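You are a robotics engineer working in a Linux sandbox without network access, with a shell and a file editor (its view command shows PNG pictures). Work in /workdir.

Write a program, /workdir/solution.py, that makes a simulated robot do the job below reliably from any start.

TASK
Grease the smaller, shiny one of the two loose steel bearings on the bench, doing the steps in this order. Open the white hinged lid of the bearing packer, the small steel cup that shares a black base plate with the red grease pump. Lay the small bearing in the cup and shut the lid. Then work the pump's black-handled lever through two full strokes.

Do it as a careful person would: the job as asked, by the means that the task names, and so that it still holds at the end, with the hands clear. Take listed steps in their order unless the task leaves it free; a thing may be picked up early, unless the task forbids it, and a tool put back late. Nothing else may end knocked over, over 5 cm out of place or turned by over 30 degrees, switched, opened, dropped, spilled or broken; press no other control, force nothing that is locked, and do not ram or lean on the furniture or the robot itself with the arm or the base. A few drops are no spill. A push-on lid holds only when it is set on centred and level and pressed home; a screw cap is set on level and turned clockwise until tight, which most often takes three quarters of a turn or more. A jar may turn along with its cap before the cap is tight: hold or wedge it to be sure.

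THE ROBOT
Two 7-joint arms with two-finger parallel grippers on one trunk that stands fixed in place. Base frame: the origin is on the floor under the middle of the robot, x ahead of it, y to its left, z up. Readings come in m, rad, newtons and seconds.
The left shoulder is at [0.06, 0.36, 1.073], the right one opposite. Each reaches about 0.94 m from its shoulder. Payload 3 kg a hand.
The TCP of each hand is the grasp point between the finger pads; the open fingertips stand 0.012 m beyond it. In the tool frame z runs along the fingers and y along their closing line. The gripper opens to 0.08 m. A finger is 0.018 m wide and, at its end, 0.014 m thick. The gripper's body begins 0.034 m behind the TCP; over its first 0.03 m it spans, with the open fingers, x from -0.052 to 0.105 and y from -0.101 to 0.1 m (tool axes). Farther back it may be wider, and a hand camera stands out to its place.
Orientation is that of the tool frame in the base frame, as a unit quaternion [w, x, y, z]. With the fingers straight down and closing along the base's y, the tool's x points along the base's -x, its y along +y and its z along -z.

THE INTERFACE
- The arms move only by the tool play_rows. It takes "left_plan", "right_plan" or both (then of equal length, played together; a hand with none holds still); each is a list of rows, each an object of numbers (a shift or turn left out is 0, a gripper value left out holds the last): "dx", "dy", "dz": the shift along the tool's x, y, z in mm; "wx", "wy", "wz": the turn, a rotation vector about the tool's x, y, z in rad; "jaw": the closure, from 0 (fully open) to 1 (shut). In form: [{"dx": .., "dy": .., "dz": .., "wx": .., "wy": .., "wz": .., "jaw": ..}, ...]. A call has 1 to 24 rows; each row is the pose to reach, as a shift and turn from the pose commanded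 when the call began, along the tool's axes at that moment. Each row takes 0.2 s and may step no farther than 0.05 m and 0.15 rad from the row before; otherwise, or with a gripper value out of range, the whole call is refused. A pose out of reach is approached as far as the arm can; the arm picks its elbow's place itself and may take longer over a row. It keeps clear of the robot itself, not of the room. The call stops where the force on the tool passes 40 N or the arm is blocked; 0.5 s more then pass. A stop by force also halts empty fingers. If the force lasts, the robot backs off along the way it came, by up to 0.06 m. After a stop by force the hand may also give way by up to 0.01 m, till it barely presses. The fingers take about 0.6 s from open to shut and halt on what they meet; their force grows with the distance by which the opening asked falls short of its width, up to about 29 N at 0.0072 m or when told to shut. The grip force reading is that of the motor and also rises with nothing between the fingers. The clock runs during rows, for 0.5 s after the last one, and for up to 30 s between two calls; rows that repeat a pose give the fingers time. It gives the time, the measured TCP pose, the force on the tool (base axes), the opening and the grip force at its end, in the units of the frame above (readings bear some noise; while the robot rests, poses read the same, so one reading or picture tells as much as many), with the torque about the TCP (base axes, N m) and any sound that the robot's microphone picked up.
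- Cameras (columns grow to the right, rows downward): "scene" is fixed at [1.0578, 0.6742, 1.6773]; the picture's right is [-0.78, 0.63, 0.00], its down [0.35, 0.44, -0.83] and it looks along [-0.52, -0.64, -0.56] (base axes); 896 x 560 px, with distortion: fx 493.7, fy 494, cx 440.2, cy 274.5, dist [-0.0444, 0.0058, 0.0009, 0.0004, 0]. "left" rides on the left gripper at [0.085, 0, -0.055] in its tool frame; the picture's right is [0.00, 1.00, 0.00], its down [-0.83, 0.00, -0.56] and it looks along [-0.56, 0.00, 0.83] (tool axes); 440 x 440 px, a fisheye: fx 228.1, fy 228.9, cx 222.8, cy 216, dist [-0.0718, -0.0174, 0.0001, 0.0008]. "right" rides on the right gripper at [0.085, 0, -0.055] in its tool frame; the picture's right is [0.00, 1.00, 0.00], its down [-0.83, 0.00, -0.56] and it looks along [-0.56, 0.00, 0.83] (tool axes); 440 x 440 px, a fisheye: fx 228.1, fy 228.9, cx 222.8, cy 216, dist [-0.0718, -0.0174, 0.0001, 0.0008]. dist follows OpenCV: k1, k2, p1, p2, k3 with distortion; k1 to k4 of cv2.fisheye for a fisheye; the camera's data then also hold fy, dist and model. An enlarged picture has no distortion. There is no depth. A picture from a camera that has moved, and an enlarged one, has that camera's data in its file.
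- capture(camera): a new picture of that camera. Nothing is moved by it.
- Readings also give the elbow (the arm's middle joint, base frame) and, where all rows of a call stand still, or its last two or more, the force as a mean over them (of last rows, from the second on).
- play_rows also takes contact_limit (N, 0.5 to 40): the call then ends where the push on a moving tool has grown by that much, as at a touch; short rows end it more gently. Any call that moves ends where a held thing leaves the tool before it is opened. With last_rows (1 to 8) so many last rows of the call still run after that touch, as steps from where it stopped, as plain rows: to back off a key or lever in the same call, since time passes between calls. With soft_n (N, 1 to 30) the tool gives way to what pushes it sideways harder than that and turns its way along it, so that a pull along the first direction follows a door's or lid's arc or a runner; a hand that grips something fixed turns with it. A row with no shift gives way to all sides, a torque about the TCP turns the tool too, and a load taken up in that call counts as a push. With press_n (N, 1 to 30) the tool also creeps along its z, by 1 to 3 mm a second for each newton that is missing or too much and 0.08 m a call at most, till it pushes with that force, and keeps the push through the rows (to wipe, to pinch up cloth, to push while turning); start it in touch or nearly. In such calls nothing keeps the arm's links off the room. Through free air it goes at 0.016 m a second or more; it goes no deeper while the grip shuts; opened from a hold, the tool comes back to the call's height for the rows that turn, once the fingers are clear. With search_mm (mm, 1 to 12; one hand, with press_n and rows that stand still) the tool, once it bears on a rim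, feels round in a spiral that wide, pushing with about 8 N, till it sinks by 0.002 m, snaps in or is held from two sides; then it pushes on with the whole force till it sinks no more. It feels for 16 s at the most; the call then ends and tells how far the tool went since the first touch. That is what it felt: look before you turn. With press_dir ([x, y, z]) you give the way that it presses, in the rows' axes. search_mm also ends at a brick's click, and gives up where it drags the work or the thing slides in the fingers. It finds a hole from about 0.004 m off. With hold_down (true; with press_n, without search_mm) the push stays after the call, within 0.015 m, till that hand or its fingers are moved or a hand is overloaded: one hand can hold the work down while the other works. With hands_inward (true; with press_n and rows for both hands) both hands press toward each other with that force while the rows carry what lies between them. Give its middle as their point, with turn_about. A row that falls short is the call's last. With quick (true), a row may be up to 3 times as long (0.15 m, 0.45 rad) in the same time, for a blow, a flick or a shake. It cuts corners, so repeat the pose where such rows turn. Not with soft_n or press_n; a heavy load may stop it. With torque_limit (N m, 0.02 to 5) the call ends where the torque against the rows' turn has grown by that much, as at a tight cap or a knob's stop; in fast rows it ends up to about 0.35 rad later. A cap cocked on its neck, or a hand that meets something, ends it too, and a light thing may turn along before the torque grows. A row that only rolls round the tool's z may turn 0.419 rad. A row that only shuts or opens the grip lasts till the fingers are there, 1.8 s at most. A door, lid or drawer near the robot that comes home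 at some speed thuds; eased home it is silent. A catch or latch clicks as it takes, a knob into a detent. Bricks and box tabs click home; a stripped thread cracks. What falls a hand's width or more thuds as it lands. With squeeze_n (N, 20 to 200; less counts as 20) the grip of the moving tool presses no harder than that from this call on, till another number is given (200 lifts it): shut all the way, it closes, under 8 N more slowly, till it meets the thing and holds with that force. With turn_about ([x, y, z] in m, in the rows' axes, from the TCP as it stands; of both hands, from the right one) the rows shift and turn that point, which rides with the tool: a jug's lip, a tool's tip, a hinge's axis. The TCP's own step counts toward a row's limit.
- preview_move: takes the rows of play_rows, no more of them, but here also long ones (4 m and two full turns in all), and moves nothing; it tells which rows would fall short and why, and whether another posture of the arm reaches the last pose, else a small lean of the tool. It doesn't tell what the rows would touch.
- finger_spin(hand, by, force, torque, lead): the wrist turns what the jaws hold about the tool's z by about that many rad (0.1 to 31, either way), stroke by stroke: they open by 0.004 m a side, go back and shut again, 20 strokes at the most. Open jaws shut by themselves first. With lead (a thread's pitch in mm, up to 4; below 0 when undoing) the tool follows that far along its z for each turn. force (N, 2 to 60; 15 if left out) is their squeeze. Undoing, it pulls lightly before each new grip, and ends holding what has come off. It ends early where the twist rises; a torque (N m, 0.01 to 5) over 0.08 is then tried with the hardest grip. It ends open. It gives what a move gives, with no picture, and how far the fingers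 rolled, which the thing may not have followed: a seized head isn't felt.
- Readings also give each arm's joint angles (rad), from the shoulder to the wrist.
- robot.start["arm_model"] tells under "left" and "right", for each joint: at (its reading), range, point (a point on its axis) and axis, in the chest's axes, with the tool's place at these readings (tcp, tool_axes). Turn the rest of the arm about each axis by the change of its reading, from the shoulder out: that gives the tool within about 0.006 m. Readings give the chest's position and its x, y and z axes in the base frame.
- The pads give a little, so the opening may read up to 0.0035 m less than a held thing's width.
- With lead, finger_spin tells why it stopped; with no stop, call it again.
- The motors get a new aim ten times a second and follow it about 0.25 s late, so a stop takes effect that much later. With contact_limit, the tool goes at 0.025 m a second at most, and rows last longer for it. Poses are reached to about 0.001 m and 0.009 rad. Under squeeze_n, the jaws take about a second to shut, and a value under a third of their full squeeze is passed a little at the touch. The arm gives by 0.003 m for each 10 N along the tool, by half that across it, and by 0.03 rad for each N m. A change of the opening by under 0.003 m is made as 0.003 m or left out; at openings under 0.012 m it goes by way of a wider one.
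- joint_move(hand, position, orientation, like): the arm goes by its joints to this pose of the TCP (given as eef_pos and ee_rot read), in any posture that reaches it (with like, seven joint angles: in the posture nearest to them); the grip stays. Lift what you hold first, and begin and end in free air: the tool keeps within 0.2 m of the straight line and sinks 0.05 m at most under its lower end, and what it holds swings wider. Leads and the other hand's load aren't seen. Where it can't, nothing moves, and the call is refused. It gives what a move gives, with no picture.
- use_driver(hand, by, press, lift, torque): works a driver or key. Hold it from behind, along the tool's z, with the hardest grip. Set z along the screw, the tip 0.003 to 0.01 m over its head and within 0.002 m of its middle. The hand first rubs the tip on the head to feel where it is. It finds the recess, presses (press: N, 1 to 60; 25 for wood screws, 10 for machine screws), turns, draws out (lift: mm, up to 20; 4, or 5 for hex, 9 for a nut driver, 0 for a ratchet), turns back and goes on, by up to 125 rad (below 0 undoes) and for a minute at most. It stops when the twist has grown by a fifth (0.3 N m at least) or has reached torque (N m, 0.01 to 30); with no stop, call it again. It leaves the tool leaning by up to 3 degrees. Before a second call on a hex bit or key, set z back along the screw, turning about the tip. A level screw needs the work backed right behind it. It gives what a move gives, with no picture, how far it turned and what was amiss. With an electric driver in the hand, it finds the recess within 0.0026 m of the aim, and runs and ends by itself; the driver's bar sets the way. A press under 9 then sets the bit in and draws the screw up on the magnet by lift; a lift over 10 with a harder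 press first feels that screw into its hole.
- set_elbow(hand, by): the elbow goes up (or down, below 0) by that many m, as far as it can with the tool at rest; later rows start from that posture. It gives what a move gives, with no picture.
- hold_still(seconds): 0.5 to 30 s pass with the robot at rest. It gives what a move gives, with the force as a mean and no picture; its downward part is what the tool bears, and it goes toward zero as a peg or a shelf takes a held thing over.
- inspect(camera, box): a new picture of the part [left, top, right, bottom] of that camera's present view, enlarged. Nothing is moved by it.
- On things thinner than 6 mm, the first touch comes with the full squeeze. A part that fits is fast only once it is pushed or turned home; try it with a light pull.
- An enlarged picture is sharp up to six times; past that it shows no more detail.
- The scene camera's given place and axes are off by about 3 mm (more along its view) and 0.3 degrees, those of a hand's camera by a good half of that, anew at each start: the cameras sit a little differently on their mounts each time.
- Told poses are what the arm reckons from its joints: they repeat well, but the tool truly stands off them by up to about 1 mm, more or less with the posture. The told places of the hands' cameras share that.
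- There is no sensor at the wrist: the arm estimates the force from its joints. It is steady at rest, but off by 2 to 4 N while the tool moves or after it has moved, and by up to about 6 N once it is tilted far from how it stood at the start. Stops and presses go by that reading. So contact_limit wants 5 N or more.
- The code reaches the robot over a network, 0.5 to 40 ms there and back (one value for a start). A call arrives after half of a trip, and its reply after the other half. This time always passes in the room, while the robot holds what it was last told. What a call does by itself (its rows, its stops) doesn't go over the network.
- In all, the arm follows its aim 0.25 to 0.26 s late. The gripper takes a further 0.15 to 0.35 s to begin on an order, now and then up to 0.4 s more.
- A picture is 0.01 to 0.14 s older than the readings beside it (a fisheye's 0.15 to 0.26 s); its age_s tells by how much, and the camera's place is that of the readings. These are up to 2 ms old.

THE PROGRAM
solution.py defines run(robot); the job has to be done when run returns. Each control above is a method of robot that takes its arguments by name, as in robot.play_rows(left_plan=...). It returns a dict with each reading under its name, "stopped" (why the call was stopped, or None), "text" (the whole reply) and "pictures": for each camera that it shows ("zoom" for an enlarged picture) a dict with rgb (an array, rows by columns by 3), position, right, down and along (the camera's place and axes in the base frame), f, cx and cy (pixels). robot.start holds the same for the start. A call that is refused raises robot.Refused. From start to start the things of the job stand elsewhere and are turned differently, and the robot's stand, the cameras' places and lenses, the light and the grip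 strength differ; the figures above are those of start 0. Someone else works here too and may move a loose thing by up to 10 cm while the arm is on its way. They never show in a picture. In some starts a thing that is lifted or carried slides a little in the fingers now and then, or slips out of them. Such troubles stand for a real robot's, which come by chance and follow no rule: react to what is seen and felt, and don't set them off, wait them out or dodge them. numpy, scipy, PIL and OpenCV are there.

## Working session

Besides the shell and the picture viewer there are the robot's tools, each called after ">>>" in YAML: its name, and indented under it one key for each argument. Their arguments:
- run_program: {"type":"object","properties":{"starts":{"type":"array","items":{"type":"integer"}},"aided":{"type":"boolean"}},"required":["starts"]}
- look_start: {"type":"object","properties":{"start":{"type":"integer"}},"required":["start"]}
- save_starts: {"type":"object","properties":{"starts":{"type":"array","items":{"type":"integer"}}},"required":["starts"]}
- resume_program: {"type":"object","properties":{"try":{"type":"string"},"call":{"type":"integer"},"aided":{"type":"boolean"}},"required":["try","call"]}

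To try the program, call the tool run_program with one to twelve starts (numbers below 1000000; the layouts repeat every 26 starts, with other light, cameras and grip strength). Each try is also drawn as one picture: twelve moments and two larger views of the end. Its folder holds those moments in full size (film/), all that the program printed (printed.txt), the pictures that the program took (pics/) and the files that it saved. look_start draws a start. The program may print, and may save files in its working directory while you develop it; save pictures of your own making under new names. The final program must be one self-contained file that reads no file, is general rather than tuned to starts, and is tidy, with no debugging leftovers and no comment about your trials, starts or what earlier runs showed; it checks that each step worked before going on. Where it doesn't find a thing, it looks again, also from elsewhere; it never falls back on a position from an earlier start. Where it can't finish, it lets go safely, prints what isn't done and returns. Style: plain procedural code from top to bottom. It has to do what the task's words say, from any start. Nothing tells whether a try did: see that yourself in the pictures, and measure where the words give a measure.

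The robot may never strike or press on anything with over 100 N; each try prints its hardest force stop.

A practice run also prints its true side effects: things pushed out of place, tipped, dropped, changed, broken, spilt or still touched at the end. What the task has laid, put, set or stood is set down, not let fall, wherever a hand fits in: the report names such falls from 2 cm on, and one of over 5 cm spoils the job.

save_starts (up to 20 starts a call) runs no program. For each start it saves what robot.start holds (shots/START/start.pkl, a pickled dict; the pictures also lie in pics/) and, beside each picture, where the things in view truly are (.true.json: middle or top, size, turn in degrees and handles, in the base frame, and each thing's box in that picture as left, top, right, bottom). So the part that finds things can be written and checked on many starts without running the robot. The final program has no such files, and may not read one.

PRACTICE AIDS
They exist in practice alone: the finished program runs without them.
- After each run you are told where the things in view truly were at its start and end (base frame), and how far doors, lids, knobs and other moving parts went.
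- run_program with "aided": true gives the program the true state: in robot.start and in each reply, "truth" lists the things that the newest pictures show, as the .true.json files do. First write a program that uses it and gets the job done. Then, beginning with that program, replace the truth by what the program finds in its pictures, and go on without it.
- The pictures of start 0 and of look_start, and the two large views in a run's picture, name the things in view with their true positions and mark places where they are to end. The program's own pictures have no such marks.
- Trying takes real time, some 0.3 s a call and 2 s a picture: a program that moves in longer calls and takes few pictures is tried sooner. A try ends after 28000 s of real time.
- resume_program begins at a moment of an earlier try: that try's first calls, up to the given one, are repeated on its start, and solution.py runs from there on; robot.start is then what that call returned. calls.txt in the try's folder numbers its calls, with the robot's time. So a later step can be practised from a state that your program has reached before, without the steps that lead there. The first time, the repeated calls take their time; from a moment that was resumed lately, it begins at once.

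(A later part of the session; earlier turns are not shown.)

```bash
cd /workdir && cat build.sh && wc -l src/*.py && cat src/a_head.py
```

```text
#!/bin/bash
cd /workdir
python3 - "$@" <<'PY'
import sys
parts=[open(f'src/{n}.py').read().strip('\n') for n in ['a_head','b_see','c_arm','d_steps']+sys.argv[1:]]
open('solution.py','w').write('\n\n\n'.join(parts)+'\n')
PY
python3 -c "import ast;ast.parse(open('/workdir/solution.py').read())"; wc -l solution.py
  153 src/a_head.py
  245 src/b_see.py
  221 src/c_arm.py
  396 src/d_steps.py
   26 src/x1.py
    9 src/y_drop.py
   62 src/z_dev.py
 1112 total
"""Grease the small bearing: open the packer, lay the bearing in, shut the lid, pump twice.

The packer's frame has its origin on the bench under the middle of the cup. Its x axis runs from
the lid's tab to the hinge, its y axis away from the pump, its z axis up. Lengths are in metres.
"""
from itertools import islice, product
from types import SimpleNamespace

import cv2
import numpy as np
from scipy import ndimage
from scipy.spatial.transform import Rotation

X, Y, Z = np.eye(3)
HANDS = ("left", "right")

# The packer, in its own frame. A box is its middle and its half sizes.
PLATE = np.array([[0.005, -0.065, 0.005], [0.065, 0.125, 0.005]])
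CUP = np.array([[0.0, 0.0, 0.055], [0.033, 0.033, 0.009]])
CUP_FLOOR, CUP_RIM, CUP_PLAY = 0.050, 0.064, 0.0055
PEDESTAL_RADIUS, PEDESTAL_TOP = 0.046, 0.046
PUMP, PUMP_RADIUS, PUMP_TOP = np.array([0.0, -0.13, 0.0]), 0.033, 0.172

# The shut lid, from its hinge.
HINGE = np.array([0.042, 0.0, 0.072])
LID = np.array([[-0.042, 0.0, 0.002], [0.035, 0.035, 0.006]])
TAB = np.array([[-0.089, 0.0, 0.005], [0.013, 0.015, 0.003]])
TAB_PINCH = np.array([-0.0935, 0.0, 0.005])
LID_OPEN = np.radians(105)

# The lever rests raised by LEVER_REST and is pushed down through LEVER_STROKE.
PIVOT = np.array([0.03, -0.13, 0.205])
LEVER_REST, LEVER_STROKE = np.radians(28), np.radians(30)
HANDLE_END, HANDLE_RADIUS, HANDLE_GRIP = 0.21, 0.011, 0.185

# The small bearing and its red seal, and the least contrasts at which they count as seen.
BEARING_RADIUS, BEARING_HEIGHT = 0.024, 0.014
SEAL_INNER, SEAL_MIDDLE, SEAL_OUTER = 0.0135, 0.0163, 0.0191
BEARING_SEEN, SEAL_SEEN = 0.1, 0.04

# The hand, in the tool frame. PAD_EDGE is the border of a finger's dark pad, seen by its camera.
FULL_OPENING, FINGER_TIP, FINGER_HALF_WIDTH, PAD_MIDDLE, PALM = 0.08, 0.012, 0.009, 0.0037, -0.034
CAMERA_PLACE, CAMERA_VIEW = np.array([0.085, 0.0, -0.055]), np.array([-0.56, 0.0, 0.83])
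PAD_EDGE = np.array([[0.0086, 0.0093, 0.0119], [0.0086, 0.0091, -0.0045], [-0.0083, 0.0086, -0.0045]])

# Balls (x, y, z, radius) that stand in for the shape of the right hand.
FINGER_BALLS = np.array([(0, side * y, z, r) for side in (-1, 1) for y, z, r in
                         ((0.007, 0.003, 0.010), (0.011, -0.012, 0.011), (0.016, -0.026, 0.012))])
HAND_BALLS = np.array(
    [(x, y, -0.046, 0.012) for x in (-0.012, 0.012) for y in np.linspace(-0.09, 0.09, 11)]
    + [(0, y, -0.074, 0.03) for y in np.linspace(-0.076, 0.076, 7)]
    + [(-0.038, y, z, 0.016) for y in (-0.009, 0.009) for z in (-0.048, -0.07)]
    + [(0.094, 0, -0.068, 0.022), (0.062, 0, -0.09, 0.014)]
    + [(0, 0, z, 0.055) for z in (-0.135, -0.19, -0.235)]
    + [(0.035, -0.052, -0.135, 0.038), (-0.045, 0.045, -0.135, 0.03)])

# The forearm's balls: how far toward the elbow, as a share, and how far to the side each lies.
FOREARM_BALLS = (0, 0), (0.25, 0), (0.5, 0), (0.75, 0), (1, 0), (0, 0.075), (0.2, 0.06), (0.4, 0.04)
FOREARM_RADIUS = 0.06

# Plans keep the wrist this near the shoulder and the upper arm's roll within this many radians.
WRIST_REACH, ELBOW_SWING = 0.719, 1.2

# How the job is done.
STROKES, ATTEMPTS = 2, 3
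TAB_OPENING, PICK_OPENING, DROP_OPENING, HANDLE_OPENING = 0.052, 0.072, 0.056, 0.06
LID_PUSH = 9.0                  # newtons, against the lid's stop
GRIP_DEPTH = 0.011              # of the fingertips under the bearing's top
OVER_RIM = 0.0015               # where the fingertips stop, as they do not fit into the cup
HOVER, OVER_CUP = 0.075, 0.035  # the carrying heights over the grip and over the release
PAIRS = 40                      # of grips and releases between which a way is sought

# Sidesteps that the bearing may take on its way to the cup, in the packer's frame.
DETOURS = np.array([(0, 0, 0), (-0.05, 0, 0), (-0.1, 0, 0.02), (0, 0.05, 0.02), (0, 0, 0.04),
                    (0, 0, 0.1)])

# Places for a hand's camera, each with the point that it looks at, in the packer's frame.
LOOKOUTS = (((-0.06, 0.20, 0.30), (0, 0.10, 0)), ((0.02, 0.05, 0.28), (0, -0.02, 0)),
            ((-0.14, 0.04, 0.24), (0, -0.02, 0)))
CUP_LOOKOUT = ((-0.04, 0.04, 0.24), (0, 0, CUP_RIM))

# The cells, in the packer's frame, in which other things on the bench are mapped.
CELL, MAP_CORNER, MAP_SHAPE = 0.01, np.array([-0.35, -0.6, 0.005]), (75, 140, 30)


class Unfinished(Exception):
    """The job cannot be carried on."""


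# ---------------------------------------------------------------- geometry

def turn(axis, angle):
    """Rotation matrices about one axis, for an angle or an array of angles."""
    k = np.cross(np.eye(3), axis / np.linalg.norm(axis))
    angle = np.asarray(angle, float)[..., None, None]
    return np.eye(3) + np.sin(angle) * k + (1 - np.cos(angle)) * (k @ k)


def unit(vectors):
    return vectors / np.linalg.norm(vectors, axis=-1, keepdims=True)


def tool_axes(yaw, lean):
    """Fingers down, closing level, camera toward yaw; lean swings the fingertips that way too."""
    return turn(Z, yaw) @ turn(-Y, lean) @ np.diag([1.0, -1.0, -1.0])


def to_base(packer, points):
    """From the frame of a packer (x, y, z, heading) to the base frame."""
    return packer[:3] + points @ turn(Z, packer[3]).T


def to_packer(packer, points):
    return (points - packer[:3]) @ turn(Z, packer[3])


def on_lid(points, angle):
    """Where points of the shut lid are when it is open by that angle."""
    return HINGE + (turn(Y, angle) @ points[..., None])[..., 0]


def on_lever(radius, pushed):
    """The point that far out along the lever when it is pushed down by that angle."""
    return PIVOT - (turn(Y, LEVER_REST - pushed) @ X) * np.asarray(radius)[..., None]


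def box_distance(points, box):
    beyond = np.abs(points - box[0]) - box[1]
    return np.linalg.norm(np.maximum(beyond, 0), axis=-1) + np.minimum(beyond.max(-1), 0)


def post_distance(points, foot, radius, top):
    out = np.linalg.norm((points - foot)[..., :2], axis=-1) - radius
    up = points[..., 2] - top
    return np.hypot(np.maximum(out, 0), np.maximum(up, 0)) + np.minimum(np.maximum(out, up), 0)


def rod_distance(points, start, end, radius):
    share = np.clip((points - start) @ (end - start) / np.sum((end - start) ** 2), 0, 1)
    return np.linalg.norm(points - start - share[..., None] * (end - start), axis=-1) - radius


def packer_distance(points, lid, lever=True):
    """Distance from points in the packer's frame to the packer, its pump and maybe the lever."""
    from_hinge = (points - HINGE) @ turn(Y, lid)
    distances = [box_distance(points, PLATE), box_distance(points, CUP),
                 box_distance(from_hinge, LID), box_distance(from_hinge, TAB),
                 post_distance(points, 0, PEDESTAL_RADIUS, PEDESTAL_TOP),
                 post_distance(points, PUMP, PUMP_RADIUS, PUMP_TOP),
                 post_distance(points, PIVOT, 0.015, PIVOT[2])]
    if lever:
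        distances.append(rod_distance(points, PIVOT, on_lever(HANDLE_END, 0), HANDLE_RADIUS))
    return np.min(distances, axis=0)
```

```bash
cd /workdir && ls runs/022_start101 runs/022_start101/film runs/022_start40; ls runs | tail -20; cat src/y_drop.py src/z_dev.py
```

```text
runs/022_start101:
calls.txt
film
film.png
pics
printed.txt
solution.py

runs/022_start101/film:
00_0s.png
01_17s.png
02_31s.png
03_43s.png
04_61s.png
05_74s.png
06_86s.png
07_105s.png
08_124s.png
09_149s.png
10_169s.png
11_194s.png

runs/022_start40:
calls.txt
film
film.png
pics
printed.txt
solution.py
018_start8
018_start9
019_start21
019_start3
019_start31
019_start33
019_start35
019_start40
019_start5
019_start9
020_start40
021_start49
022_start101
022_start40
022_start45
022_start48
022_start50
022_start56
022_start82
022_start9
_play = play; _DROP = [1]
def play(job, hand, way, *a, **k):
    if len(way) == 13 and _DROP[0] and holds_bearing(job, hand) and job.now[hand + '_grip_force'] > 5:
        _DROP[0] -= 1
        n = int(np.random.default_rng(int(job.robot.start['pictures']['scene']['rgb'].sum())).integers(9, 13))
        _play(job, hand, way[:n]); print('DROPPING at', n, to_packer(job.packer, way[n - 1][0]))
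        _play(job, hand, [job.aim[hand]], opening=0.06); _play(job, hand, [job.aim[hand]], opening=0.0)
        return False
    return _play(job, hand, way, *a, **k)


# ======================= development logging only
import time as _time, functools as _ft, traceback as _tb
np.set_printoptions(precision=4, suppress=True, linewidth=200)
_T = {}; _N = [0]; _JOB = []
def _note(r):
    for t in (r.get('truth') or []): _T[t['name']] = t
def _truth():
    return {k[:9]: (v.get('now') if 'now' in v else (v.get('centre'), v.get('tilt'))) for k, v in _T.items() if k in ('bearing packer lid', 'grease pump lever', 'wheel bearing')}
class _Proxy:
    def __init__(s, robot): s._r = robot; s.start = robot.start; s.Refused = robot.Refused; _note(robot.start)
    def __getattr__(s, name):
        def call(**kw):
            _N[0] += 1
            try: r = getattr(s._r, name)(**kw)
            except s.Refused as e:
                print(f'  #{_N[0]} {name} REFUSED {e}'); raise
            _note(r)
            if name in ('play_rows', 'joint_move'):
                h = kw.get('hand') or ('left' if 'left_plan' in kw else 'right')
                extra = [l for l in r['text'].split('\n') if l and not l.startswith(('left_', 'right_', 'chest', 't:', 'left joints', 'right joints', 'stopped in'))]
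                p = np.array(r[h + '_eef_pos'])
                if _JOB and _JOB[0].packer is not None: p = to_packer(_JOB[0].packer, p)
                dj = f" dj={np.abs(np.array(r[h + '_joint angles']) - kw['like']).max():.2f}" if name == 'joint_move' else f" n={len(kw[h + '_plan'])}"
                print(f"  #{_N[0]} t={r['t']:.1f} {name[:4]} {h[0]}{dj} p={p} F={r[h + '_ft_force']} w={r[h + '_grip_width']} g={r[h + '_grip_force']}", r['stopped'] or '', ' '.join(extra)[:160])
            elif name == 'capture': print(f"  #{_N[0]} capture {kw['camera']}", _truth() if r.get('truth') else '')
            return r
        return call
def _log(name, show):
    f = globals()[name]
    @_ft.wraps(f)
    def g(*a, **k):
        if a and hasattr(a[0], 'robot') and not _JOB: _JOB.append(a[0])
        t = _time.process_time(); out = f(*a, **k)
        print(f'{name} [{_time.process_time() - t:.1f}s]:', show(out, *a)); return out
    globals()[name] = g
def _perr(p):
    if 'packer cup' not in _T or p is None: return p
    c = _T['packer cup']; return 'err mm/deg', ((p - [*c['top'][:2], 0.9, np.radians(c['yaw'] + 90)]) * [1000, 1000, 1000, 57.3]).round(1)
def _berr(b):
    if 'wheel bearing' not in _T or b is None: return b
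    return b, 'err mm', ((b - _T['wheel bearing']['centre'] - 0.007 * Z) * 1000).round(1)
_LAST = [0, 0]; _climb = climb
def climb(*a):
    o = _climb(*a); _LAST[:] = round(float(o[1]), 2), o[0]; return o
_log('mount_error', lambda o, *a: ((o * 1000).round(1), _LAST[0], 'told', ((a[0].place - a[1]) @ a[2] * 1000).round(1), a[3]))
_log('look', lambda o, job, cam: ((o.place - pose_now(job, cam)[0]) @ pose_now(job, cam)[1] * 1000).round(1) if cam in HANDS else '')
_log('survey', lambda o, job: job.hand)
_log('find_packer', lambda o, *a: (_perr(o[0]), round(o[1], 2)))
_log('fit_packer', lambda o, *a: (o[0], _perr(o[0]), round(o[1], 2)))
_log('lid_angle', lambda o, *a: round(np.degrees(o), 1))
_log('find_bearing', lambda o, *a: (_berr(o), _LAST[0]))
_log('fit_bearing', lambda o, *a: (_berr(o[0]), 'moved', ((_LAST[1][:3] - a[1]) * 1000).round(1), 'tilt', _LAST[1][3:].round(2), _LAST[0]))
_log('choose_path', lambda o, *a: (o[0], int(o[1]), o[2].round(2), round(o[3], 3)))
_log('plan_carry', lambda o, job, top: (o.hand, 'margin', round(o.margin, 3), 'lean', round(np.degrees(np.arcsin(o.way[0][1][2, 0]))), 'yaws', [round(np.degrees(np.arctan2(w[1][1, 1], w[1][0, 1]) + np.pi / 2 - job.packer[3])) for w in (o.way[0], o.way[-1])], 'mid', to_packer(job.packer, o.way[6][0]), 'bearing', to_packer(job.packer, top)))
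for _n in ('pick_bearing', 'bearing_in_cup', 'stroke'): _log(_n, lambda o, *a: o)
_run = run
def run(robot):
    try: _run(_Proxy(robot))
    except Exception: print(_tb.format_exc())
    print(' ' * 3000)
```

```bash
cd /workdir && cat src/b_see.py
```

```text
# ---------------------------------------------------------------- seeing

def ramp(values, low, high):
    return np.clip((values - low) / (high - low), 0, 1)


def read_picture(raw):
    """A camera's data with maps of how red, warm, light, wooden and white each pixel is."""
    view = SimpleNamespace(
        place=np.array(raw["position"]), axes=np.array([raw["right"], raw["down"], raw["along"]]),
        focal=np.array([raw["f"], raw.get("fy", raw["f"])]), middle=np.array([raw["cx"], raw["cy"]]),
        dist=raw.get("dist", np.zeros(5)), fisheye=raw.get("model") == "fisheye")
    r, g, b = np.moveaxis(cv2.GaussianBlur(np.float32(raw["rgb"]), (0, 0), 0.6), 2, 0)
    total, redness = r + g + b + 30, np.minimum(r - 2 * g + b, r - g)
    view.red = ramp(redness / total, 0.07, 0.25)
    warmth = ramp((r - b) / total, 0.08, 0.16)
    view.wood = warmth * ramp((g - b) / total, 0.05, 0.08) * (1 - ramp(redness / total, 0.04, 0.1))
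    view.bare = cv2.erode(view.wood, np.ones((3, 3)))
    level = np.average(r, weights=view.wood + 1e-6)
    view.redness, view.warm, view.light = redness / level, (r - b) / level, b / level
    view.white = ramp(view.light, 0.6, 1.1) * (1 - warmth)
    view.grey = (1 - warmth) * (total > 45)
    return view


def project(view, points):
    """Pixel columns and rows of points; those out of the lens's field land outside the picture."""
    x, y, z = np.moveaxis((points - view.place) @ view.axes.T, -1, 0)
    k, across = view.dist, np.hypot(x, y) + 1e-9
    off_axis = np.arctan2(across, z)
    if view.fisheye:
        scale = off_axis * np.polyval([*k[::-1], 1], off_axis ** 2) / across
        x, y = x * scale, y * scale
    else:
        x, y = x / np.maximum(z, 1e-3), y / np.maximum(z, 1e-3)
        rr = x * x + y * y
        scale = 1 + rr * (k[0] + rr * (k[1] + rr * k[4])) + 2 * (k[2] * y + k[3] * x)
        x, y = x * scale + k[3] * rr, y * scale + k[2] * rr
    pixels = view.middle + view.focal * np.stack([x, y], -1)
    return np.where(off_axis[..., None] < 1.05, pixels, -10)


def sample(view, tone, points):
    """That map of the view where the points appear in it; 0 outside the picture."""
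    rows_and_columns = np.moveaxis(project(view, points), -1, 0)[::-1]
    return ndimage.map_coordinates(getattr(view, tone), rows_and_columns, order=1)


def seen(views, tone, points):
    return np.mean([sample(view, tone, points) for view in views], axis=0)


def climb(score, guess, steps, halvings):
    """Hill-climb from a guess; score rates many rows of numbers at once."""
    moves = np.array(list(product((0, -1, 1), repeat=len(guess)))) * steps
    for halved in range(halvings):
        for _ in range(12):
            options = guess + moves / 2 ** halved
            scores = score(options)
            guess = options[np.argmax(scores)]
            if np.argmax(scores) == 0:
                break
    return guess, scores.max()


def mount_error(view, place, tool, opening):
    """How far a hand's camera sits off its told place, in the tool frame, going by the dark pads."""
    edge = np.linspace(PAD_EDGE[:-1], PAD_EDGE[1:], 9)[1:-1].reshape(-1, 3) + opening / 2 * Y

    def contrast(shifts):
        sides = [np.vstack([side, side * [1, -1, 1]]) for side in (edge - 0.0008 * Y, edge + 0.0008 * Y)]
        pad, finger = (sample(view, "light", place + (side - shifts[:, None]) @ tool.T)
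                       for side in sides)
        return np.mean((finger - pad) / (finger + pad + 0.05), axis=1)

    shifts = np.mgrid[-8:9, -8:9, -8:9].reshape(3, -1).T / 1000
    shift, best = climb(contrast, shifts[np.argmax(contrast(shifts))], 0.0005, 3)
    return shift if best > 0.2 else np.zeros(3)


def circle(count):
    return turn(Z, np.linspace(0, 2 * np.pi, count, endpoint=False)) @ X


def outline(box, count):
    """Points round the top of a box, and the outward direction at each."""
    along = np.linspace(-0.85, 0.85, count)[:, None]
    sides = [(X, Y), (Y, X), (-X, Y), (-Y, X)]
    points = np.vstack([box[0] + (out + along * side + Z) * box[1] for out, side in sides])
    return points, np.repeat([out for out, _ in sides], count, axis=0)


def placed(packers, points):
    """Points of the packer in the base frame, for each of many packers."""
    return packers[:, None, :3] + points @ turn(Z, packers[:, 3]).swapaxes(1, 2)


def packer_likeness(views, packers):
    """From 0 to 1: how well a white lid, a red pump and a dark plate on wood show there."""
    edge, outward = outline(PLATE, 4)
    lid, inward = outline(LID, 2)
    parts = [("white", HINGE + lid - 0.012 * inward), ("grey", edge - 0.012 * outward),
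             ("red", PUMP + np.linspace(0.03, PUMP_TOP, 7)[:, None] * Z),
             ("wood", edge * [1, 1, 0] + 0.015 * outward)]
    shares = [seen(views, tone, placed(packers, points)).mean(1) for tone, points in parts]
    return np.prod(shares, axis=0) ** 0.25


def find_packer(views):
    """Search all the space within reach for the packer. Gives it and its likeness."""
    feet = np.mgrid[0.2:1.15:0.02, -1.0:1.0:0.02, 0.6:1.2:0.02].reshape(3, -1).T
    white = seen(views, "white", feet + HINGE[2] * Z)
    feet, white = feet[white > 0.4], white[white > 0.4]
    promise = white * seen(views, "wood", feet[:, None] + 0.1 * circle(8)).mean(1)
    packers = np.array([(*foot, heading) for foot in feet[np.argsort(-promise)[:600]]
                        for heading in np.radians(np.arange(-180, 180, 15))]).reshape(-1, 4)
    best = packers[np.argsort(-packer_likeness(views, packers))[:5]]
    fits = [climb(lambda options: packer_likeness(views, options), packer,
                  [0.008, 0.008, 0.008, 0.08], 2) for packer in best]
    return max(fits, key=lambda fit: fit[1], default=(None, 0))


def silhouette(box, eye, count):
    """Points on the edges that bound a box as seen from the eye, and the way outward at each."""
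    points, outward = [], []
    for along, first, second in ((X, Y, Z), (Y, Z, X), (Z, X, Y)):
        for one, other in product((first, -first), (second, -second)):
            corner = box[0] + (one + other) * box[1]
            if ((eye - corner) @ one > 0) != ((eye - corner) @ other > 0):
                half = along * box[1]
                points += [corner + share * half for share in np.linspace(-0.85, 0.85, count)]
                across = unit(np.cross(along, eye - corner))
                outward += [across * np.sign(across @ (one + other)) * half.sum() / box[1].sum()] * count
    return np.array(points), np.array(outward)


def outline_contrast(view, tone, packers, box, spread, pivot=0 * Z, axes=np.eye(3)):
    """How much more of a tone lies just inside the outline of a box than just outside it."""
    points, outward = silhouette(box, (to_packer(packers[0], view.place) - pivot) @ axes, 12)
    inside, outside = (
        sample(view, tone, placed(packers, pivot + (points + side * spread * unit(outward)) @ axes.T))
        for side in (-1, 1))
    return np.tanh(2 * (inside - outside)) @ np.linalg.norm(outward, axis=1) / 48


def lid_contrast(views, packers, angle, spread):
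    parts = (LID - [0 * Z, [0.0007] * 3], 1.4), (TAB, 0.6)
    return np.mean([weight * outline_contrast(view, "light", packers, box, spread, HINGE, turn(Y, angle))
                    for view in views for box, weight in parts], axis=0)


def fit_packer(views, packer, spreads):
    """Fit the outlines of the plate and the shut lid. Gives the packer and their contrast."""
    def contrast(packers):
        plate = [outline_contrast(view, "warm", packers, PLATE, spread) for view in views]
        return 0.4 * lid_contrast(views, packers, 0.0, spread) - np.mean(plate, axis=0)

    for spread in spreads:
        packer, best = climb(contrast, packer, spread * np.array([0.5, 0.5, 0.5, 5]), 3)
    return packer, best


def lid_angle(views, packer):
    """The opening at which the lid's outline shows most sharply."""
    angles = np.linspace(0, LID_OPEN, 71)
    return angles[np.argmax([lid_contrast(views, packer[None], angle, 0.002) for angle in angles])]


def seal_contrast(view, tops, radii, tilts=0 * Z[None, :2]):
    """In each direction round each bearing's top: how much redder the seal is than the steel.

    radii are those of a ring inside the seal, two on it and one outside; tilts are slopes.
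    """
    spokes = circle(16)
    spokes = unit(spokes + (tilts @ spokes[:, :2].T)[..., None] * Z)
    inside, first, second, outside = (sample(view, "redness", tops[:, None] + radius * spokes)
                                      for radius in radii)
    return first - inside, second - outside


def bearing_likeness(views, tops):
    """How clearly a red ring of just the small bearing's size shows at each place."""
    radii, likeness = SEAL_MIDDLE + np.array([-0.009, 0, 0, 0.008]), []
    for view in views:
        contrast = np.minimum(*seal_contrast(view, tops, radii))
        likeness.append(np.sort(contrast, axis=1)[:, 2:8].mean(1))
    return np.maximum(likeness, 0).sum(0)


def resting_top(packer, places):
    """The top of a bearing at each place: in the cup, cocked in it, on the rim, plate or bench."""
    level = to_packer(packer, np.c_[places, np.zeros(len(places))]) * [1, 1, 0]
    off_cup, on_plate = np.abs(level).max(1), box_distance(level + PLATE[0, 2] * Z, PLATE) < 0
    floor = np.select([off_cup < CUP_PLAY, off_cup < BEARING_RADIUS, off_cup < CUP[1, 0], on_plate],
                      [CUP_FLOOR, (CUP_FLOOR + CUP_RIM) / 2, CUP_RIM, 2 * PLATE[1, 2]])
    return np.c_[places, packer[2] + floor + BEARING_HEIGHT]


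def find_bearing(views, packer, middle, reach):
    """The top of the small bearing if it shows within reach of a place, else None."""
    offsets = np.mgrid[-reach:reach:0.004, -reach:reach:0.004].reshape(2, -1).T
    tops = resting_top(packer, middle[:2] + offsets)
    redness = np.max([sample(view, "redness", tops[:, None] + SEAL_MIDDLE * circle(3)).min(1)
                      for view in views], axis=0)
    tops = tops[np.argsort(-redness)[:8000]]
    place, likeness = climb(lambda places: bearing_likeness(views, resting_top(packer, places)),
                            tops[np.argmax(bearing_likeness(views, tops)), :2], [0.002, 0.002], 3)
    return resting_top(packer, place[None])[0] if likeness > BEARING_SEEN else None


def fit_bearing(views, top):
    """The bearing's top and its slope, from its seal's edges in close views; None if they are faint."""
    def sharpness(rows):
        radii = SEAL_INNER - spread, SEAL_INNER + spread, SEAL_OUTER - spread, SEAL_OUTER + spread
        contrasts = [seal_contrast(view, rows[:, :3], radii, rows[:, 3:]) for view in views]
        return np.mean(contrasts, axis=(0, 1, 3))

    fit = np.append(top, [0, 0])
    for spread, step in ((0.0028, 0.004), (0.0014, 0.0007)):
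        fit, sharpest = climb(sharpness, fit, step * np.array([1, 1, 1, 40, 40]), 3)
    return (fit[:3], np.linalg.norm(fit[3:])) if sharpest > SEAL_SEEN else (None, None)


def map_clutter(views, packer, bearing):
    """For each cell, the distance to the other things on the bench.

    A cell is empty if any view shows bare bench through it. That leaves a low ridge over a flat
    thing like a rag, so what is mostly low is taken to be flat.
    """
    cells = MAP_CORNER + CELL * np.moveaxis(np.indices(MAP_SHAPE), 0, -1)
    bare = np.array([sample(view, "bare", to_base(packer, cells)) > 0.4 for view in views])
    corners = np.argwhere(ndimage.binary_opening(bare[..., 0].sum(0) >= 2, iterations=2))
    if len(corners) == 0:
        raise Unfinished("the bench could not be made out")
    bench = np.zeros(MAP_SHAPE[:2], np.uint8)
    cv2.fillConvexPoly(bench, cv2.convexHull(np.int32(corners[:, ::-1])), 1)
    bench[box_distance(cells[:, :, 0], PLATE) < 0.04] = 0
    bench[np.linalg.norm(to_base(packer, cells[:, :, 0]) - bearing, axis=-1) < 0.04] = 0
    filled = ndimage.grey_closing(np.uint8(~bare.any(0)), (1, 1, 5)) & ~bare[..., :1].any(0)
    heights = ndimage.grey_opening(np.cumprod(filled, axis=2).sum(2) * bench, (2, 2))
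    things, count = ndimage.label(heights)
    for thing in range(1, count + 1):
        if np.median(heights[things == thing]) * CELL < 0.055:
            heights[things == thing] = 0
    return CELL * (ndimage.distance_transform_edt(np.indices(MAP_SHAPE)[2] >= heights[..., None]) - 0.5)
```

```bash
cd /workdir && cat src/c_arm.py
```

```text
# ---------------------------------------------------------------- planning the arms

def read_arm(start, hand):
    """The arm's model in the base frame. The left arm is the mirror image of the right one."""
    model, chest = start["arm_model"][hand], np.array(start["chest axes"])
    limits = np.array(model["range"]).T
    limits[:, 2] = np.clip(limits[:, 2], -ELBOW_SWING, ELBOW_SWING)
    return SimpleNamespace(
        home=np.array(model["at"]), limits=limits, mirror=-1 if hand == "left" else 1,
        points=model["point"] @ chest + start["chest position"], axes=model["axis"] @ chest,
        tcp=model["tcp"] @ chest + start["chest position"], tool=(model["tool_axes"] @ chest).T)


def forward(arm, joints):
    """For each row of joint angles: the tool's place and axes, the joints' places and axes."""
    rotation, shift = np.tile(np.eye(3), (len(joints), 1, 1)), np.zeros(3)
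    points, axes = [], []
    for j in range(7):
        points.append(rotation @ arm.points[j] + shift)
        axes.append(rotation @ arm.axes[j])
        rotation = rotation @ turn(arm.axes[j], joints[:, j] - arm.home[j])
        shift = points[j] - rotation @ arm.points[j]
    return rotation @ arm.tcp + shift, rotation @ arm.tool, np.stack(points, 1), np.stack(axes, 1)


def inverse(arm, places, tools, near=None):
    """Joint angles for each tool pose, on from the postures near if given, and the miss."""
    joints = np.tile(arm.home, (len(places), 1)) if near is None else near.copy()
    low, high = arm.limits
    for left in range(40 if near is None else 8, -1, -1):
        place, tool, points, axes = forward(arm, joints)
        twist = Rotation.from_matrix(tools @ tool.swapaxes(1, 2)).as_rotvec()
        miss = np.hstack([places - place, 0.3 * twist])[..., None]
        if left == 0:
            return joints, np.linalg.norm(miss, axis=(1, 2))
        slopes = np.dstack([np.cross(axes, place[:, None] - points), 0.3 * axes])
        jacobian = slopes.swapaxes(1, 2)
        ease = 0.1 * (np.exp((low - joints) / 0.2) - np.exp((joints - high) / 0.2))
        ease[:, 2] -= 0.1 * joints[:, 2] * (near is None)
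        ease = ease[..., None] * (3 < left < 28)
        damped = jacobian @ slopes + 2e-4 * np.eye(6)
        step = (ease + slopes @ np.linalg.solve(damped, miss - jacobian @ ease))[..., 0]
        joints += step * 0.3 / np.maximum(0.3, np.abs(step).max(1, keepdims=True))
        roll = (joints[:, 6] - (low[6] + high[6]) / 2 + np.pi) % (2 * np.pi) - np.pi
        joints = np.clip(joints, low, high)
        if left >= 28:
            joints[:, 6] = (low[6] + high[6]) / 2 + roll


def arm_balls(arm, joints, opening):
    """Middles and radii of the balls that stand in for the fingers, the hand and the forearm."""
    place, tool, points, axes = forward(arm, joints)
    fingers = FINGER_BALLS.copy()
    fingers[:, 1] += np.sign(fingers[:, 1]) * opening / 2
    hand = np.vstack([fingers, HAND_BALLS]) * [1, arm.mirror, 1, 1]
    wrist, to_elbow, side = points[:, 4], points[:, 3] - points[:, 4], arm.mirror * axes[:, 5]
    forearm = [wrist + share * to_elbow + aside * side for share, aside in FOREARM_BALLS]
    middles = np.hstack([place[:, None] + hand[:, :3] @ tool.swapaxes(1, 2), np.stack(forearm, 1)])
    return middles, np.concatenate([hand[:, 3], np.full(len(forearm), FOREARM_RADIUS)])


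def other_hand(hand):
    return HANDS[hand == "left"]


def clearance(job, hand, joints, opening, lid, fingers=True, lever=True):
    """For each posture, the gap between the arm and the room, with the other arm at home."""
    middles, radii = arm_balls(job.arms[hand], joints, opening)
    points = to_packer(job.packer, middles)
    cells = np.moveaxis(points - MAP_CORNER, -1, 0) / CELL
    clutter = ndimage.map_coordinates(job.clutter, cells, order=1, cval=1.0)
    bench = points[..., 2].copy()
    bench[:, :len(FINGER_BALLS)] += 0.03
    gaps = np.min([packer_distance(points, lid, lever), clutter, bench], axis=0) - radii
    other = job.arms[other_hand(hand)]
    resting, resting_radii = arm_balls(other, other.home[None], FULL_OPENING)
    apart = np.linalg.norm(middles[:, ::2, None] - resting[0, ::2], axis=-1)
    apart = (apart - radii[::2, None] - resting_radii[::2]).min((1, 2))
    return np.minimum(gaps[:, 0 if fingers else len(FINGER_BALLS):].min(1), apart)


def rate_paths(job, hand, stops, opening, near=None, **parts):
    """Follow many candidate paths at once; each stop is (places, tools, the lid's angle).

    Gives each path's first posture and its margin: the least of its clearance, its spare reach
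    and its spare joint travel, as a length.
    """
    arm, margins, postures = job.arms[hand], [], []
    for places, tools, lid in stops:
        places = np.broadcast_to(places, (len(tools), 3))
        near, miss = inverse(arm, places, tools, near)
        spare = np.minimum(near - arm.limits[0], arm.limits[1] - near).min(1)
        wrist = np.linalg.norm(forward(arm, near)[2][:, 4] - arm.points[0], axis=1)
        margin = np.min([clearance(job, hand, near, opening, lid, **parts), 0.1 * spare,
                         2 * (WRIST_REACH - wrist)], axis=0)
        margins.append(np.where(miss < 0.001, margin, -0.1 - miss))
        postures.append(near)
    return postures[0], np.min(margins, axis=0)


def risk(margin):
    return 0.03 * np.exp(-margin / 0.007)


def choose_path(job, stops, opening, costs, hands=HANDS, **parts):
    """The hand, the index, the first posture and the margin of the best candidate path."""
    options = []
    for hand in hands:
        first, margins = rate_paths(job, hand, stops, opening, **parts)
        totals = costs + risk(margins) + 0.001 * np.abs(first - joints_now(job, hand)).max(1)
        best = np.argmin(totals)
        options.append((totals[best], hand, best, first[best], margins[best]))
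    return min(options, key=lambda option: option[0])[1:]


# ---------------------------------------------------------------- moving

def joints_now(job, hand):
    return np.array(job.now[hand + "_joint angles"])


def pose_now(job, hand):
    rotation = Rotation.from_quat(np.roll(job.now[hand + "_ee_rot"], -1))
    return np.array(job.now[hand + "_eef_pos"]), rotation.as_matrix()


def force_now(job, hand):
    return np.array(job.now[hand + "_ft_force"])


def opening_now(job, hand):
    return job.now[hand + "_grip_width"]


def line(start, end, step):
    """Poses along the straight way between two poses, at most step apart."""
    twist = Rotation.from_matrix(start[1].T @ end[1]).as_rotvec()
    length = max(np.linalg.norm(end[0] - start[0]), 0.3 * np.linalg.norm(twist))
    return [(start[0] + share * (end[0] - start[0]),
             start[1] @ Rotation.from_rotvec(share * twist).as_matrix())
            for share in np.linspace(0, 1, int(length / step) + 2)[1:]]


def play(job, hand, way, step=0.02, opening=None, **options):
    """Take the tool through the poses of a way. False if a call was stopped."""
    poses = [pose for start, end in zip([job.aim[hand], *way], way) for pose in line(start, end, step)]
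    for first in range(0, len(poses), 24):
        aim_place, aim_tool = job.aim[hand]
        rows = []
        for place, tool in poses[first:first + 24]:
            shift = 1000 * (place - aim_place) @ aim_tool
            twist = Rotation.from_matrix(aim_tool.T @ tool).as_rotvec()
            rows.append(dict(zip(("dx", "dy", "dz", "wx", "wy", "wz"), map(float, [*shift, *twist]))))
            if opening is not None:
                rows[-1]["jaw"] = 1 - opening / FULL_OPENING
        job.now = job.robot.play_rows(**{hand + "_plan": rows}, **options)
        job.aim[hand] = pose_now(job, hand) if job.now["stopped"] else (place, tool)
        if job.now["stopped"]:
            return False
    return True


def move(job, hand, place, tool=None, **options):
    """Go straight to a pose. False if stopped on the way."""
    return play(job, hand, [(place, job.aim[hand][1] if tool is None else tool)], **options)


def set_opening(job, hand, opening, **options):
    play(job, hand, [job.aim[hand]], opening=opening, **options)


def back_off(job, hand, distance):
    place, tool = job.aim[hand]
    move(job, hand, place - distance * tool[:, 2], step=0.01)


def move_joints(job, hand, joints):
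    """Go to a posture by the joints. False if that was refused."""
    place, tool = (values[0] for values in forward(job.arms[hand], joints[None])[:2])
    orientation = np.roll(Rotation.from_matrix(tool).as_quat(), 1)
    try:
        job.now = job.robot.joint_move(hand=hand, position=place.tolist(),
                                       orientation=orientation.tolist(), like=joints.tolist())
    except job.robot.Refused:
        return False
    job.aim[hand] = pose_now(job, hand) if job.now["stopped"] else (place, tool)
    if job.now["stopped"]:
        raise Unfinished(f"the {hand} arm met something on its way")
    return True


def travel(job, hand, goal):
    """Take the empty hand to a posture, swung up from the shoulder as far as the way needs."""
    start, lift = joints_now(job, hand), -np.eye(7)[1]
    routes, costs = [], []
    for out, down in product((0, 0.15, 0.3, 0.5), repeat=2):
        route = [start, start + out * lift, goal + down * lift, goal]
        way = np.vstack([np.linspace(a, b, n) for a, b, n in zip(route, route[1:], (6, 30, 6))])
        gaps = clearance(job, hand, way, opening_now(job, hand), job.lid)
        wanted = np.full(len(way), 0.04)
        for end in (0, -1):
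            wanted = np.minimum(wanted, gaps[end] + 0.05 * np.abs(way - way[end]).max(1))
        routes.append(route)
        costs.append(max(np.max(wanted - gaps), 0) + 0.003 * (out + down))
    route = routes[np.argmin(costs)]
    for a, b in zip(route, route[1:]):
        if np.any(a != b) and not move_joints(job, hand, b):
            if not all(move_joints(job, hand, joints) for joints in np.linspace(a, b, 6)[1:]):
                raise Unfinished(f"the {hand} arm found no way to its work")


def go_home(job, hand):
    if np.abs(joints_now(job, hand) - job.arms[hand].home).max() > 0.3:
        travel(job, hand, job.arms[hand].home)


def reach(job, hand, posture, opening):
    """Get the other arm out of the way, set the fingers and take up a posture."""
    go_home(job, other_hand(hand))
    set_opening(job, hand, opening)
    travel(job, hand, posture)
```

```bash
cd /workdir && cat src/d_steps.py
```

```text
# ---------------------------------------------------------------- looking

def look(job, camera):
    """A new view. A hand's first one also tells where its camera truly sits."""
    job.now = job.robot.hold_still(seconds=0.5)
    view = read_picture(job.robot.capture(camera=camera)["pictures"][camera])
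    if camera in HANDS:
        place, tool = pose_now(job, camera)
        if camera not in job.mounts:
            job.mounts[camera] = mount_error(view, place, tool, opening_now(job, camera))
        view.place += tool @ job.mounts[camera]
    return view


def look_from(job, eye, target):
    """A list with the view from one place of the packer's frame at another; empty if out of reach."""
    eye, target = to_base(job.packer, np.array([eye, target], float))
    yaws, leans = np.radians(np.mgrid[-60:61:15, 0:76:7.5].reshape(2, -1))
    tools = tool_axes(job.packer[3] + yaws, leans)
    off_axis = np.arccos(tools @ unit(CAMERA_VIEW) @ unit(target - eye))
    stops = [(eye - tools @ CAMERA_PLACE, tools, job.lid)]
    costs = 0.02 * off_axis ** 2 + 0.005 * np.abs(yaws)
    hand, _, posture, margin = choose_path(job, stops, FULL_OPENING, costs, [job.hand])
    if margin < 0.015:
        return []
    reach(job, hand, posture, FULL_OPENING)
    return [look(job, hand)]


def look_around(job):
    """Views of the packer and the bench beside it from several sides, one after the other."""
    for eye, target in LOOKOUTS:
        yield from look_from(job, eye, target)


def search_packer(job):
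    """Find the packer; failing that, swing the hands' cameras to either side and look again."""
    views = [read_picture(raw) for raw in job.robot.start["pictures"].values()]
    for swing in (0.5, -0.5, None):
        packer, likeness = find_packer(views)
        if likeness > 0.55:
            return fit_packer(views, packer, (0.008, 0.004))[0], views
        if swing is None:
            raise Unfinished("the bearing packer was not found")
        views = [look(job, "scene")]
        for hand in HANDS:
            place, tool = job.aim[hand]
            move(job, hand, place, turn(Z, swing) @ tool)
            views.append(look(job, hand))
            move(job, hand, place, tool)


def survey(job):
    """Find the packer, map what else stands near it and measure it from close by."""
    job.packer, job.views = search_packer(job)
    job.clutter = map_clutter(job.views, job.packer, job.packer[:3])
    free_side = to_base(job.packer, 0.1 * Y)
    job.hand = min(HANDS, key=lambda hand: np.linalg.norm(job.arms[hand].points[0] - free_side))
    close = list(look_around(job))
    if len(close) < 2:
        raise Unfinished("the bearing packer is out of reach")
    job.packer, contrast = fit_packer(close, job.packer, (0.004, 0.002))
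    if contrast < 0.12:
        raise Unfinished("the bearing packer could not be measured")
    job.lid = lid_angle(close, job.packer)
    job.views += close
    job.clutter = map_clutter(job.views, job.packer, job.packer[:3])


# ---------------------------------------------------------------- the lid

def tab_pose(job, angle, tool):
    """The pose with the middles of the pads on the tab, so that it swivels there without creeping."""
    return to_base(job.packer, on_lid(TAB_PINCH, angle)) - PAD_MIDDLE * tool[..., 2], tool


def ease_lid(job, hand, tool, angles):
    """Take the pinched lid on in small steps until it bears against its stop."""
    for angle in angles:
        place = tab_pose(job, angle, tool)[0]
        onward = unit(place - job.aim[hand][0])
        if not move(job, hand, place, tool, step=0.001) or force_now(job, hand) @ onward < -LID_PUSH:
            break


def swing_lid(job, goal):
    """Pinch the lid's tab from its sides, take it round the hinge to its stop and let go."""
    flips, leans, rolls = np.radians(np.mgrid[0:181:180, 0:71:2.5, 0:7:3].reshape(3, -1))
    tools = tool_axes(job.packer[3], leans) @ turn(-X, rolls) @ turn(Z, flips)
    stops = [(*tab_pose(job, angle, tools), angle) for angle in np.linspace(job.lid, goal, 8)]
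    clear = [(places - 0.05 * tools[..., 2], tools, lid) for places, _, lid in stops]
    stops = [clear[0], *stops, clear[-1]]
    costs = 0.005 * np.abs(leans - 0.7) + 0.001 * flips + 0.06 * rolls
    hand, best, posture, margin = choose_path(job, stops, TAB_OPENING, costs, fingers=False)
    if margin < 0:
        raise Unfinished("the lid is out of reach")

    reach(job, hand, posture, TAB_OPENING)
    tool, way = tools[best], 1 if goal > 0 else -1
    if move(job, hand, *tab_pose(job, job.lid, tool), contact_limit=10):
        set_opening(job, hand, 0.0, squeeze_n=20)
        nearly = way * max(way * job.lid, way * goal - 0.08)
        arc = [tab_pose(job, angle, tool) for angle in np.linspace(job.lid, nearly, 24)]
        if abs(opening_now(job, hand) - 2 * TAB[1, 1]) < 0.005 and play(job, hand, arc):
            ease_lid(job, hand, tool, np.arange(nearly, goal + 0.12 * way, 0.02 * way)[1:])
        job.aim[hand] = pose_now(job, hand)
        set_opening(job, hand, TAB_OPENING, squeeze_n=200)
    back_off(job, hand, 0.06)
    return hand


def set_lid(job, goal, slack):
    """Swing the lid until it is seen to stay at that opening."""
    for _ in range(ATTEMPTS):
        views = [look(job, swing_lid(job, goal))]
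        job.lid = lid_angle(views, job.packer)
        if abs(job.lid - goal) > slack:
            job.lid = lid_angle(views + list(look_around(job)), job.packer)
        if abs(job.lid - goal) <= slack:
            job.lid = goal
            return
    raise Unfinished(f"the lid stays at {np.degrees(job.lid):.0f} degrees")


def open_lid(job):
    set_lid(job, LID_OPEN, np.radians(8))


def shut_lid(job):
    set_lid(job, 0.0, np.radians(2))


# ---------------------------------------------------------------- the bearing

def search_bearing(job):
    """Look for the small bearing with all cameras, and then from other places."""
    views, elsewhere = [look(job, camera) for camera in ("scene", *HANDS)], look_around(job)
    while views:
        top = find_bearing(views, job.packer, job.packer, 0.7)
        if top is not None:
            return top
        views = list(islice(elsewhere, 1))
    raise Unfinished("the small bearing was not found")


def locate_bearing(job):
    """Find the small bearing, and look down on it to see how much room it has."""
    top = search_bearing(job)
    below = to_packer(job.packer, top)
    views = look_from(job, below + [0.02, 0, 0.29], below)
    closer = find_bearing(views, job.packer, top, 0.12) if views else None
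    top = top if closer is None else closer
    job.views += views
    job.clutter = map_clutter(job.views, job.packer, top)
    return top


def finger_drop(leans):
    """How far the lowest corner of the fingers lies under the TCP."""
    return FINGER_TIP * np.cos(leans) + FINGER_HALF_WIDTH * np.abs(np.sin(leans))


def grip_point(job, top):
    """Where the fingertips go to grip the bearing with that top; they stay above the cup's rim."""
    point = top - GRIP_DEPTH * Z
    if np.abs(to_packer(job.packer, top)[:2]).max() < CUP[1, 0]:
        point[2] = max(point[2], job.packer[2] + CUP_RIM + OVER_RIM)
    return point


def plan_carry(job, top):
    """Choose a hand and a way to pick the bearing up and take it, level, to above the cup."""
    leans, yaws = np.radians(np.mgrid[-22.5:46:7.5, -180:180:15].reshape(2, -1))
    yaws += job.packer[3]
    tools = tool_axes(yaws, leans)
    picks = grip_point(job, top) + finger_drop(leans)[:, None] * Z
    drops = to_base(job.packer, (finger_drop(leans) + CUP_RIM)[:, None] * Z)
    detours = np.tile(DETOURS @ turn(Z, job.packer[3]).T, (PAIRS, 1))
    plans = []
    for hand in HANDS:
        stops = [(picks + rise * Z, tools, job.lid) for rise in (HOVER, HOVER / 2, 0)]
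        hovers, at_pick = rate_paths(job, hand, stops, PICK_OPENING)
        at_drop = rate_paths(job, hand, [(drops, tools, job.lid)], DROP_OPENING, fingers=False)[1]

        # Pair each grip with each release of the same lean, and keep the most promising pairs.
        pick, drop = np.nonzero(leans[:, None] == leans)
        swings = (yaws[drop] - yaws[pick] + np.pi) % (2 * np.pi) - np.pi
        costs = (risk(at_pick[pick]) + risk(at_drop[drop]) + 0.002 * np.abs(swings)
                 + 0.008 * np.abs(leans[pick] - 0.35) + 0.003 * (hand != job.hand)
                 + 0.001 * np.abs(hovers[pick] - joints_now(job, hand)).max(1))
        kept = np.repeat(np.argsort(costs)[:PAIRS], len(DETOURS))
        pick, drop, swings, costs = pick[kept], drop[kept], swings[kept], costs[kept]

        starts, ends = picks[pick] + HOVER * Z, drops[drop] + OVER_CUP * Z
        stops = [(starts + share * (ends - starts) + np.sin(np.pi * share) * detours,
                  tool_axes(yaws[pick] + share * swings, leans[pick]), job.lid)
                 for share in np.linspace(0, 1, 13)]
        on_way = rate_paths(job, hand, stops, DROP_OPENING, near=hovers[pick])[1]
        costs += risk(on_way) + 0.02 * np.linalg.norm(detours, axis=1)
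        best = np.argmin(costs)
        plans.append(SimpleNamespace(
            cost=costs[best], margin=min(at_pick[pick[best]], at_drop[drop[best]], on_way[best]),
            hand=hand, posture=hovers[pick[best]], fingers=finger_drop(leans[pick[best]]),
            way=[(places[best], axes[best]) for places, axes, _ in stops]))
    return min(plans, key=lambda plan: plan.cost)


def holds_bearing(job, hand):
    return abs(opening_now(job, hand) - 2 * BEARING_RADIUS) < 0.008


def sight_bearing(job, hand, near):
    """The bearing's top as the hand's camera shows it, at whatever height; None if it has gone."""
    views = [look(job, hand)]
    resting = find_bearing(views, job.packer, near, 0.016)
    top = None if resting is None else fit_bearing(views, resting)[0]
    return top if top is not None and abs(top[2] - resting[2]) > 0.004 else resting


def pick_bearing(job, plan, top):
    """Come down on the bearing, checking on the way that it still lies there, and grip it."""
    hand = plan.hand
    reach(job, hand, plan.posture, PICK_OPENING)
    for above in (0.025, 0.0):
        top = sight_bearing(job, hand, top)
        if top is None:
            break
        place = grip_point(job, top) + (plan.fingers + above) * Z
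        move(job, hand, place, step=0.004, contact_limit=8)
        if np.linalg.norm(pose_now(job, hand)[0] - place) > 0.006:
            break
    else:
        set_opening(job, hand, 0.0)
        if holds_bearing(job, hand):
            return True
        set_opening(job, hand, PICK_OPENING)
    move(job, hand, *plan.way[0])
    return False


def put_back(job, plan, grip_pose):
    """Go back along the carrying way and set the bearing down where it was taken."""
    here = job.aim[plan.hand][0]
    nearest = np.argmin([np.linalg.norm(place - here) for place, _ in plan.way])
    play(job, plan.hand, plan.way[nearest::-1])
    move(job, plan.hand, *grip_pose, step=0.004, contact_limit=8)
    set_opening(job, plan.hand, PICK_OPENING)
    move(job, plan.hand, *plan.way[0])


def lower_into_cup(job, plan):
    """Centre the held bearing by sight and lower it until the fingers are just over the rim."""
    hand = plan.hand
    for above in (0.012, OVER_RIM):
        place, views = job.aim[hand][0], [look(job, hand)]
        top, _ = fit_bearing(views, place + (GRIP_DEPTH - plan.fingers) * Z)
        if top is None:
            return False
        place = place + (job.packer[:3] - top) * [1, 1, 0]
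        move(job, hand, place, step=0.002)
        place[2] = job.packer[2] + CUP_RIM + plan.fingers + above
        move(job, hand, place, step=0.002, contact_limit=6)
        if not holds_bearing(job, hand):
            return False
    return pose_now(job, hand)[0][2] - place[2] < 0.004


def carry_bearing(job, plan):
    """Take the gripped bearing to the cup and let it go there; if that fails, put it back."""
    hand, grip_pose = plan.hand, job.aim[plan.hand]
    if play(job, hand, plan.way) and holds_bearing(job, hand) and lower_into_cup(job, plan):
        set_opening(job, hand, DROP_OPENING)
        move(job, hand, *plan.way[-1], step=0.01)
    elif holds_bearing(job, hand):
        put_back(job, plan, grip_pose)
    else:
        move(job, hand, job.aim[hand][0] + OVER_CUP * Z, contact_limit=8)


def bearing_in_cup(job, hand):
    """Whether the hand's camera shows the bearing lying flat on the floor of the cup."""
    views, seat = [look(job, hand)], to_base(job.packer, (CUP_FLOOR + BEARING_HEIGHT) * Z)
    top = find_bearing(views, job.packer, seat, 0.012)
    top, slope = (None, None) if top is None else fit_bearing(views, top)
    if top is None:
        return False
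    off_seat = np.abs(to_packer(job.packer, top) - to_packer(job.packer, seat))
    return slope < 0.2 and np.all(off_seat < [0.01, 0.01, 0.0045])


def lay_bearing(job):
    for _ in range(3 * ATTEMPTS):
        top = locate_bearing(job)
        if np.linalg.norm((top - job.packer[:3])[:2]) < 0.012 and look_from(job, *CUP_LOOKOUT):
            if bearing_in_cup(job, job.hand):
                return
        plan = plan_carry(job, top)
        if plan.margin < -0.008:
            raise Unfinished("there is no room to take the small bearing")
        if pick_bearing(job, plan, top):
            carry_bearing(job, plan)
            if bearing_in_cup(job, plan.hand):
                return
    raise Unfinished("the small bearing could not be got into the cup")


# ---------------------------------------------------------------- the lever

def handle_pose(packer, yaw, lean, pushed):
    """The pose that pinches the handle with its end against the palm, so that it cannot creep."""
    slant = LEVER_REST + lean * np.cos(yaw)
    depth = -PALM - (HANDLE_END - HANDLE_GRIP) * np.sin(slant) - HANDLE_RADIUS * np.cos(slant)
    tool = turn(Y, -pushed) @ tool_axes(yaw, lean)
    place = on_lever(HANDLE_GRIP, pushed) + depth[..., None] * tool[..., 2]
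    return to_base(packer, place), turn(Z, packer[3]) @ tool


def lever_angle(job, hand, grip):
    """How far the lever is pushed down, going by the hand that holds it."""
    (out, _, up), (rest_out, _, rest_up) = (
        to_packer(job.packer, place) - PIVOT
        for place in (pose_now(job, hand)[0], handle_pose(job.packer, *grip, 0.0)[0]))
    return np.arctan2(rest_up, -rest_out) - np.arctan2(up, -out)


def holds_handle(job, hand):
    return HANDLE_RADIUS < opening_now(job, hand) < 2.5 * HANDLE_RADIUS


def swing_lever(job, hand, grip, angles, **options):
    return play(job, hand, [handle_pose(job.packer, *grip, pushed) for pushed in angles], **options)


def stroke(job, hand, grip):
    """Push the lever down until its stop is felt and raise it again. True for a full stroke."""
    pushed, nudge = 0.9 * LEVER_STROKE, np.radians(0.8)
    going = swing_lever(job, hand, grip, np.linspace(0, pushed, 16))
    deepest = lever_angle(job, hand, grip)
    while going and pushed < 1.6 * LEVER_STROKE:
        pushed += nudge
        going = swing_lever(job, hand, grip, [pushed], step=0.0012)
        gain = lever_angle(job, hand, grip) - deepest
        deepest += max(gain, 0)
        going = going and (gain > 0.45 * nudge or deepest < 0.93 * LEVER_STROKE)
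    full = holds_handle(job, hand) and deepest > 0.93 * LEVER_STROKE
    swing_lever(job, hand, grip, np.linspace(deepest, -0.005, 16))
    return full and lever_angle(job, hand, grip) < 0.04 * LEVER_STROKE


def work_lever(job):
    """Take the lever by its handle, work it through the strokes and let go."""
    yaws, leans = np.radians(np.mgrid[0:181:180, -10:11:5].reshape(2, -1))
    places, tools = handle_pose(job.packer, yaws, leans, 0.0)
    stops = [(places - 0.06 * tools[..., 2], tools, job.lid)]
    stops += [(*handle_pose(job.packer, yaws, leans, pushed), job.lid)
              for pushed in np.linspace(0, LEVER_STROKE, 3)]
    costs, strokes = 0.02 * np.abs(leans * np.cos(yaws) - 0.09), 0
    for _ in range(ATTEMPTS):
        hand, best, posture, margin = choose_path(job, stops, HANDLE_OPENING, costs, lever=False)
        if margin < 0:
            raise Unfinished("the lever is out of reach")
        reach(job, hand, posture, HANDLE_OPENING)
        move(job, hand, places[best], tools[best], step=0.004, contact_limit=12)
        set_opening(job, hand, 0.0)
        grip = yaws[best], leans[best]
        while strokes < STROKES and holds_handle(job, hand) and stroke(job, hand, grip):
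            strokes += 1
        set_opening(job, hand, HANDLE_OPENING)
        back_off(job, hand, 0.06)
        if strokes == STROKES:
            return
    raise Unfinished(f"the lever made only {strokes} full strokes")


# ---------------------------------------------------------------- the job

def run(robot):
    """Do the steps in order. Each checks its work, and lets go of what it holds before it gives up."""
    job = SimpleNamespace(robot=robot, now=robot.start, mounts={}, packer=None, lid=0.0)
    job.arms = {hand: read_arm(robot.start, hand) for hand in HANDS}
    job.aim = {hand: pose_now(job, hand) for hand in HANDS}
    steps = [(survey, "find the packer"), (open_lid, "open the lid"),
             (lay_bearing, "lay the small bearing in the cup"), (shut_lid, "shut the lid"),
             (work_lever, "work the lever through two strokes")]
    try:
        while steps:
            steps[0][0](job)
            steps.pop(0)
        print("The bearing is greased.")
    except (Unfinished, robot.Refused) as trouble:
        print(f"Stopped, as {trouble}. Not done: {', '.join(name for _, name in steps)}.")
    try:
        for hand in HANDS if job.packer is not None else ():
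            go_home(job, hand)
    except (Unfinished, robot.Refused) as trouble:
        print(f"The arms are not back at rest, as {trouble}.")
```

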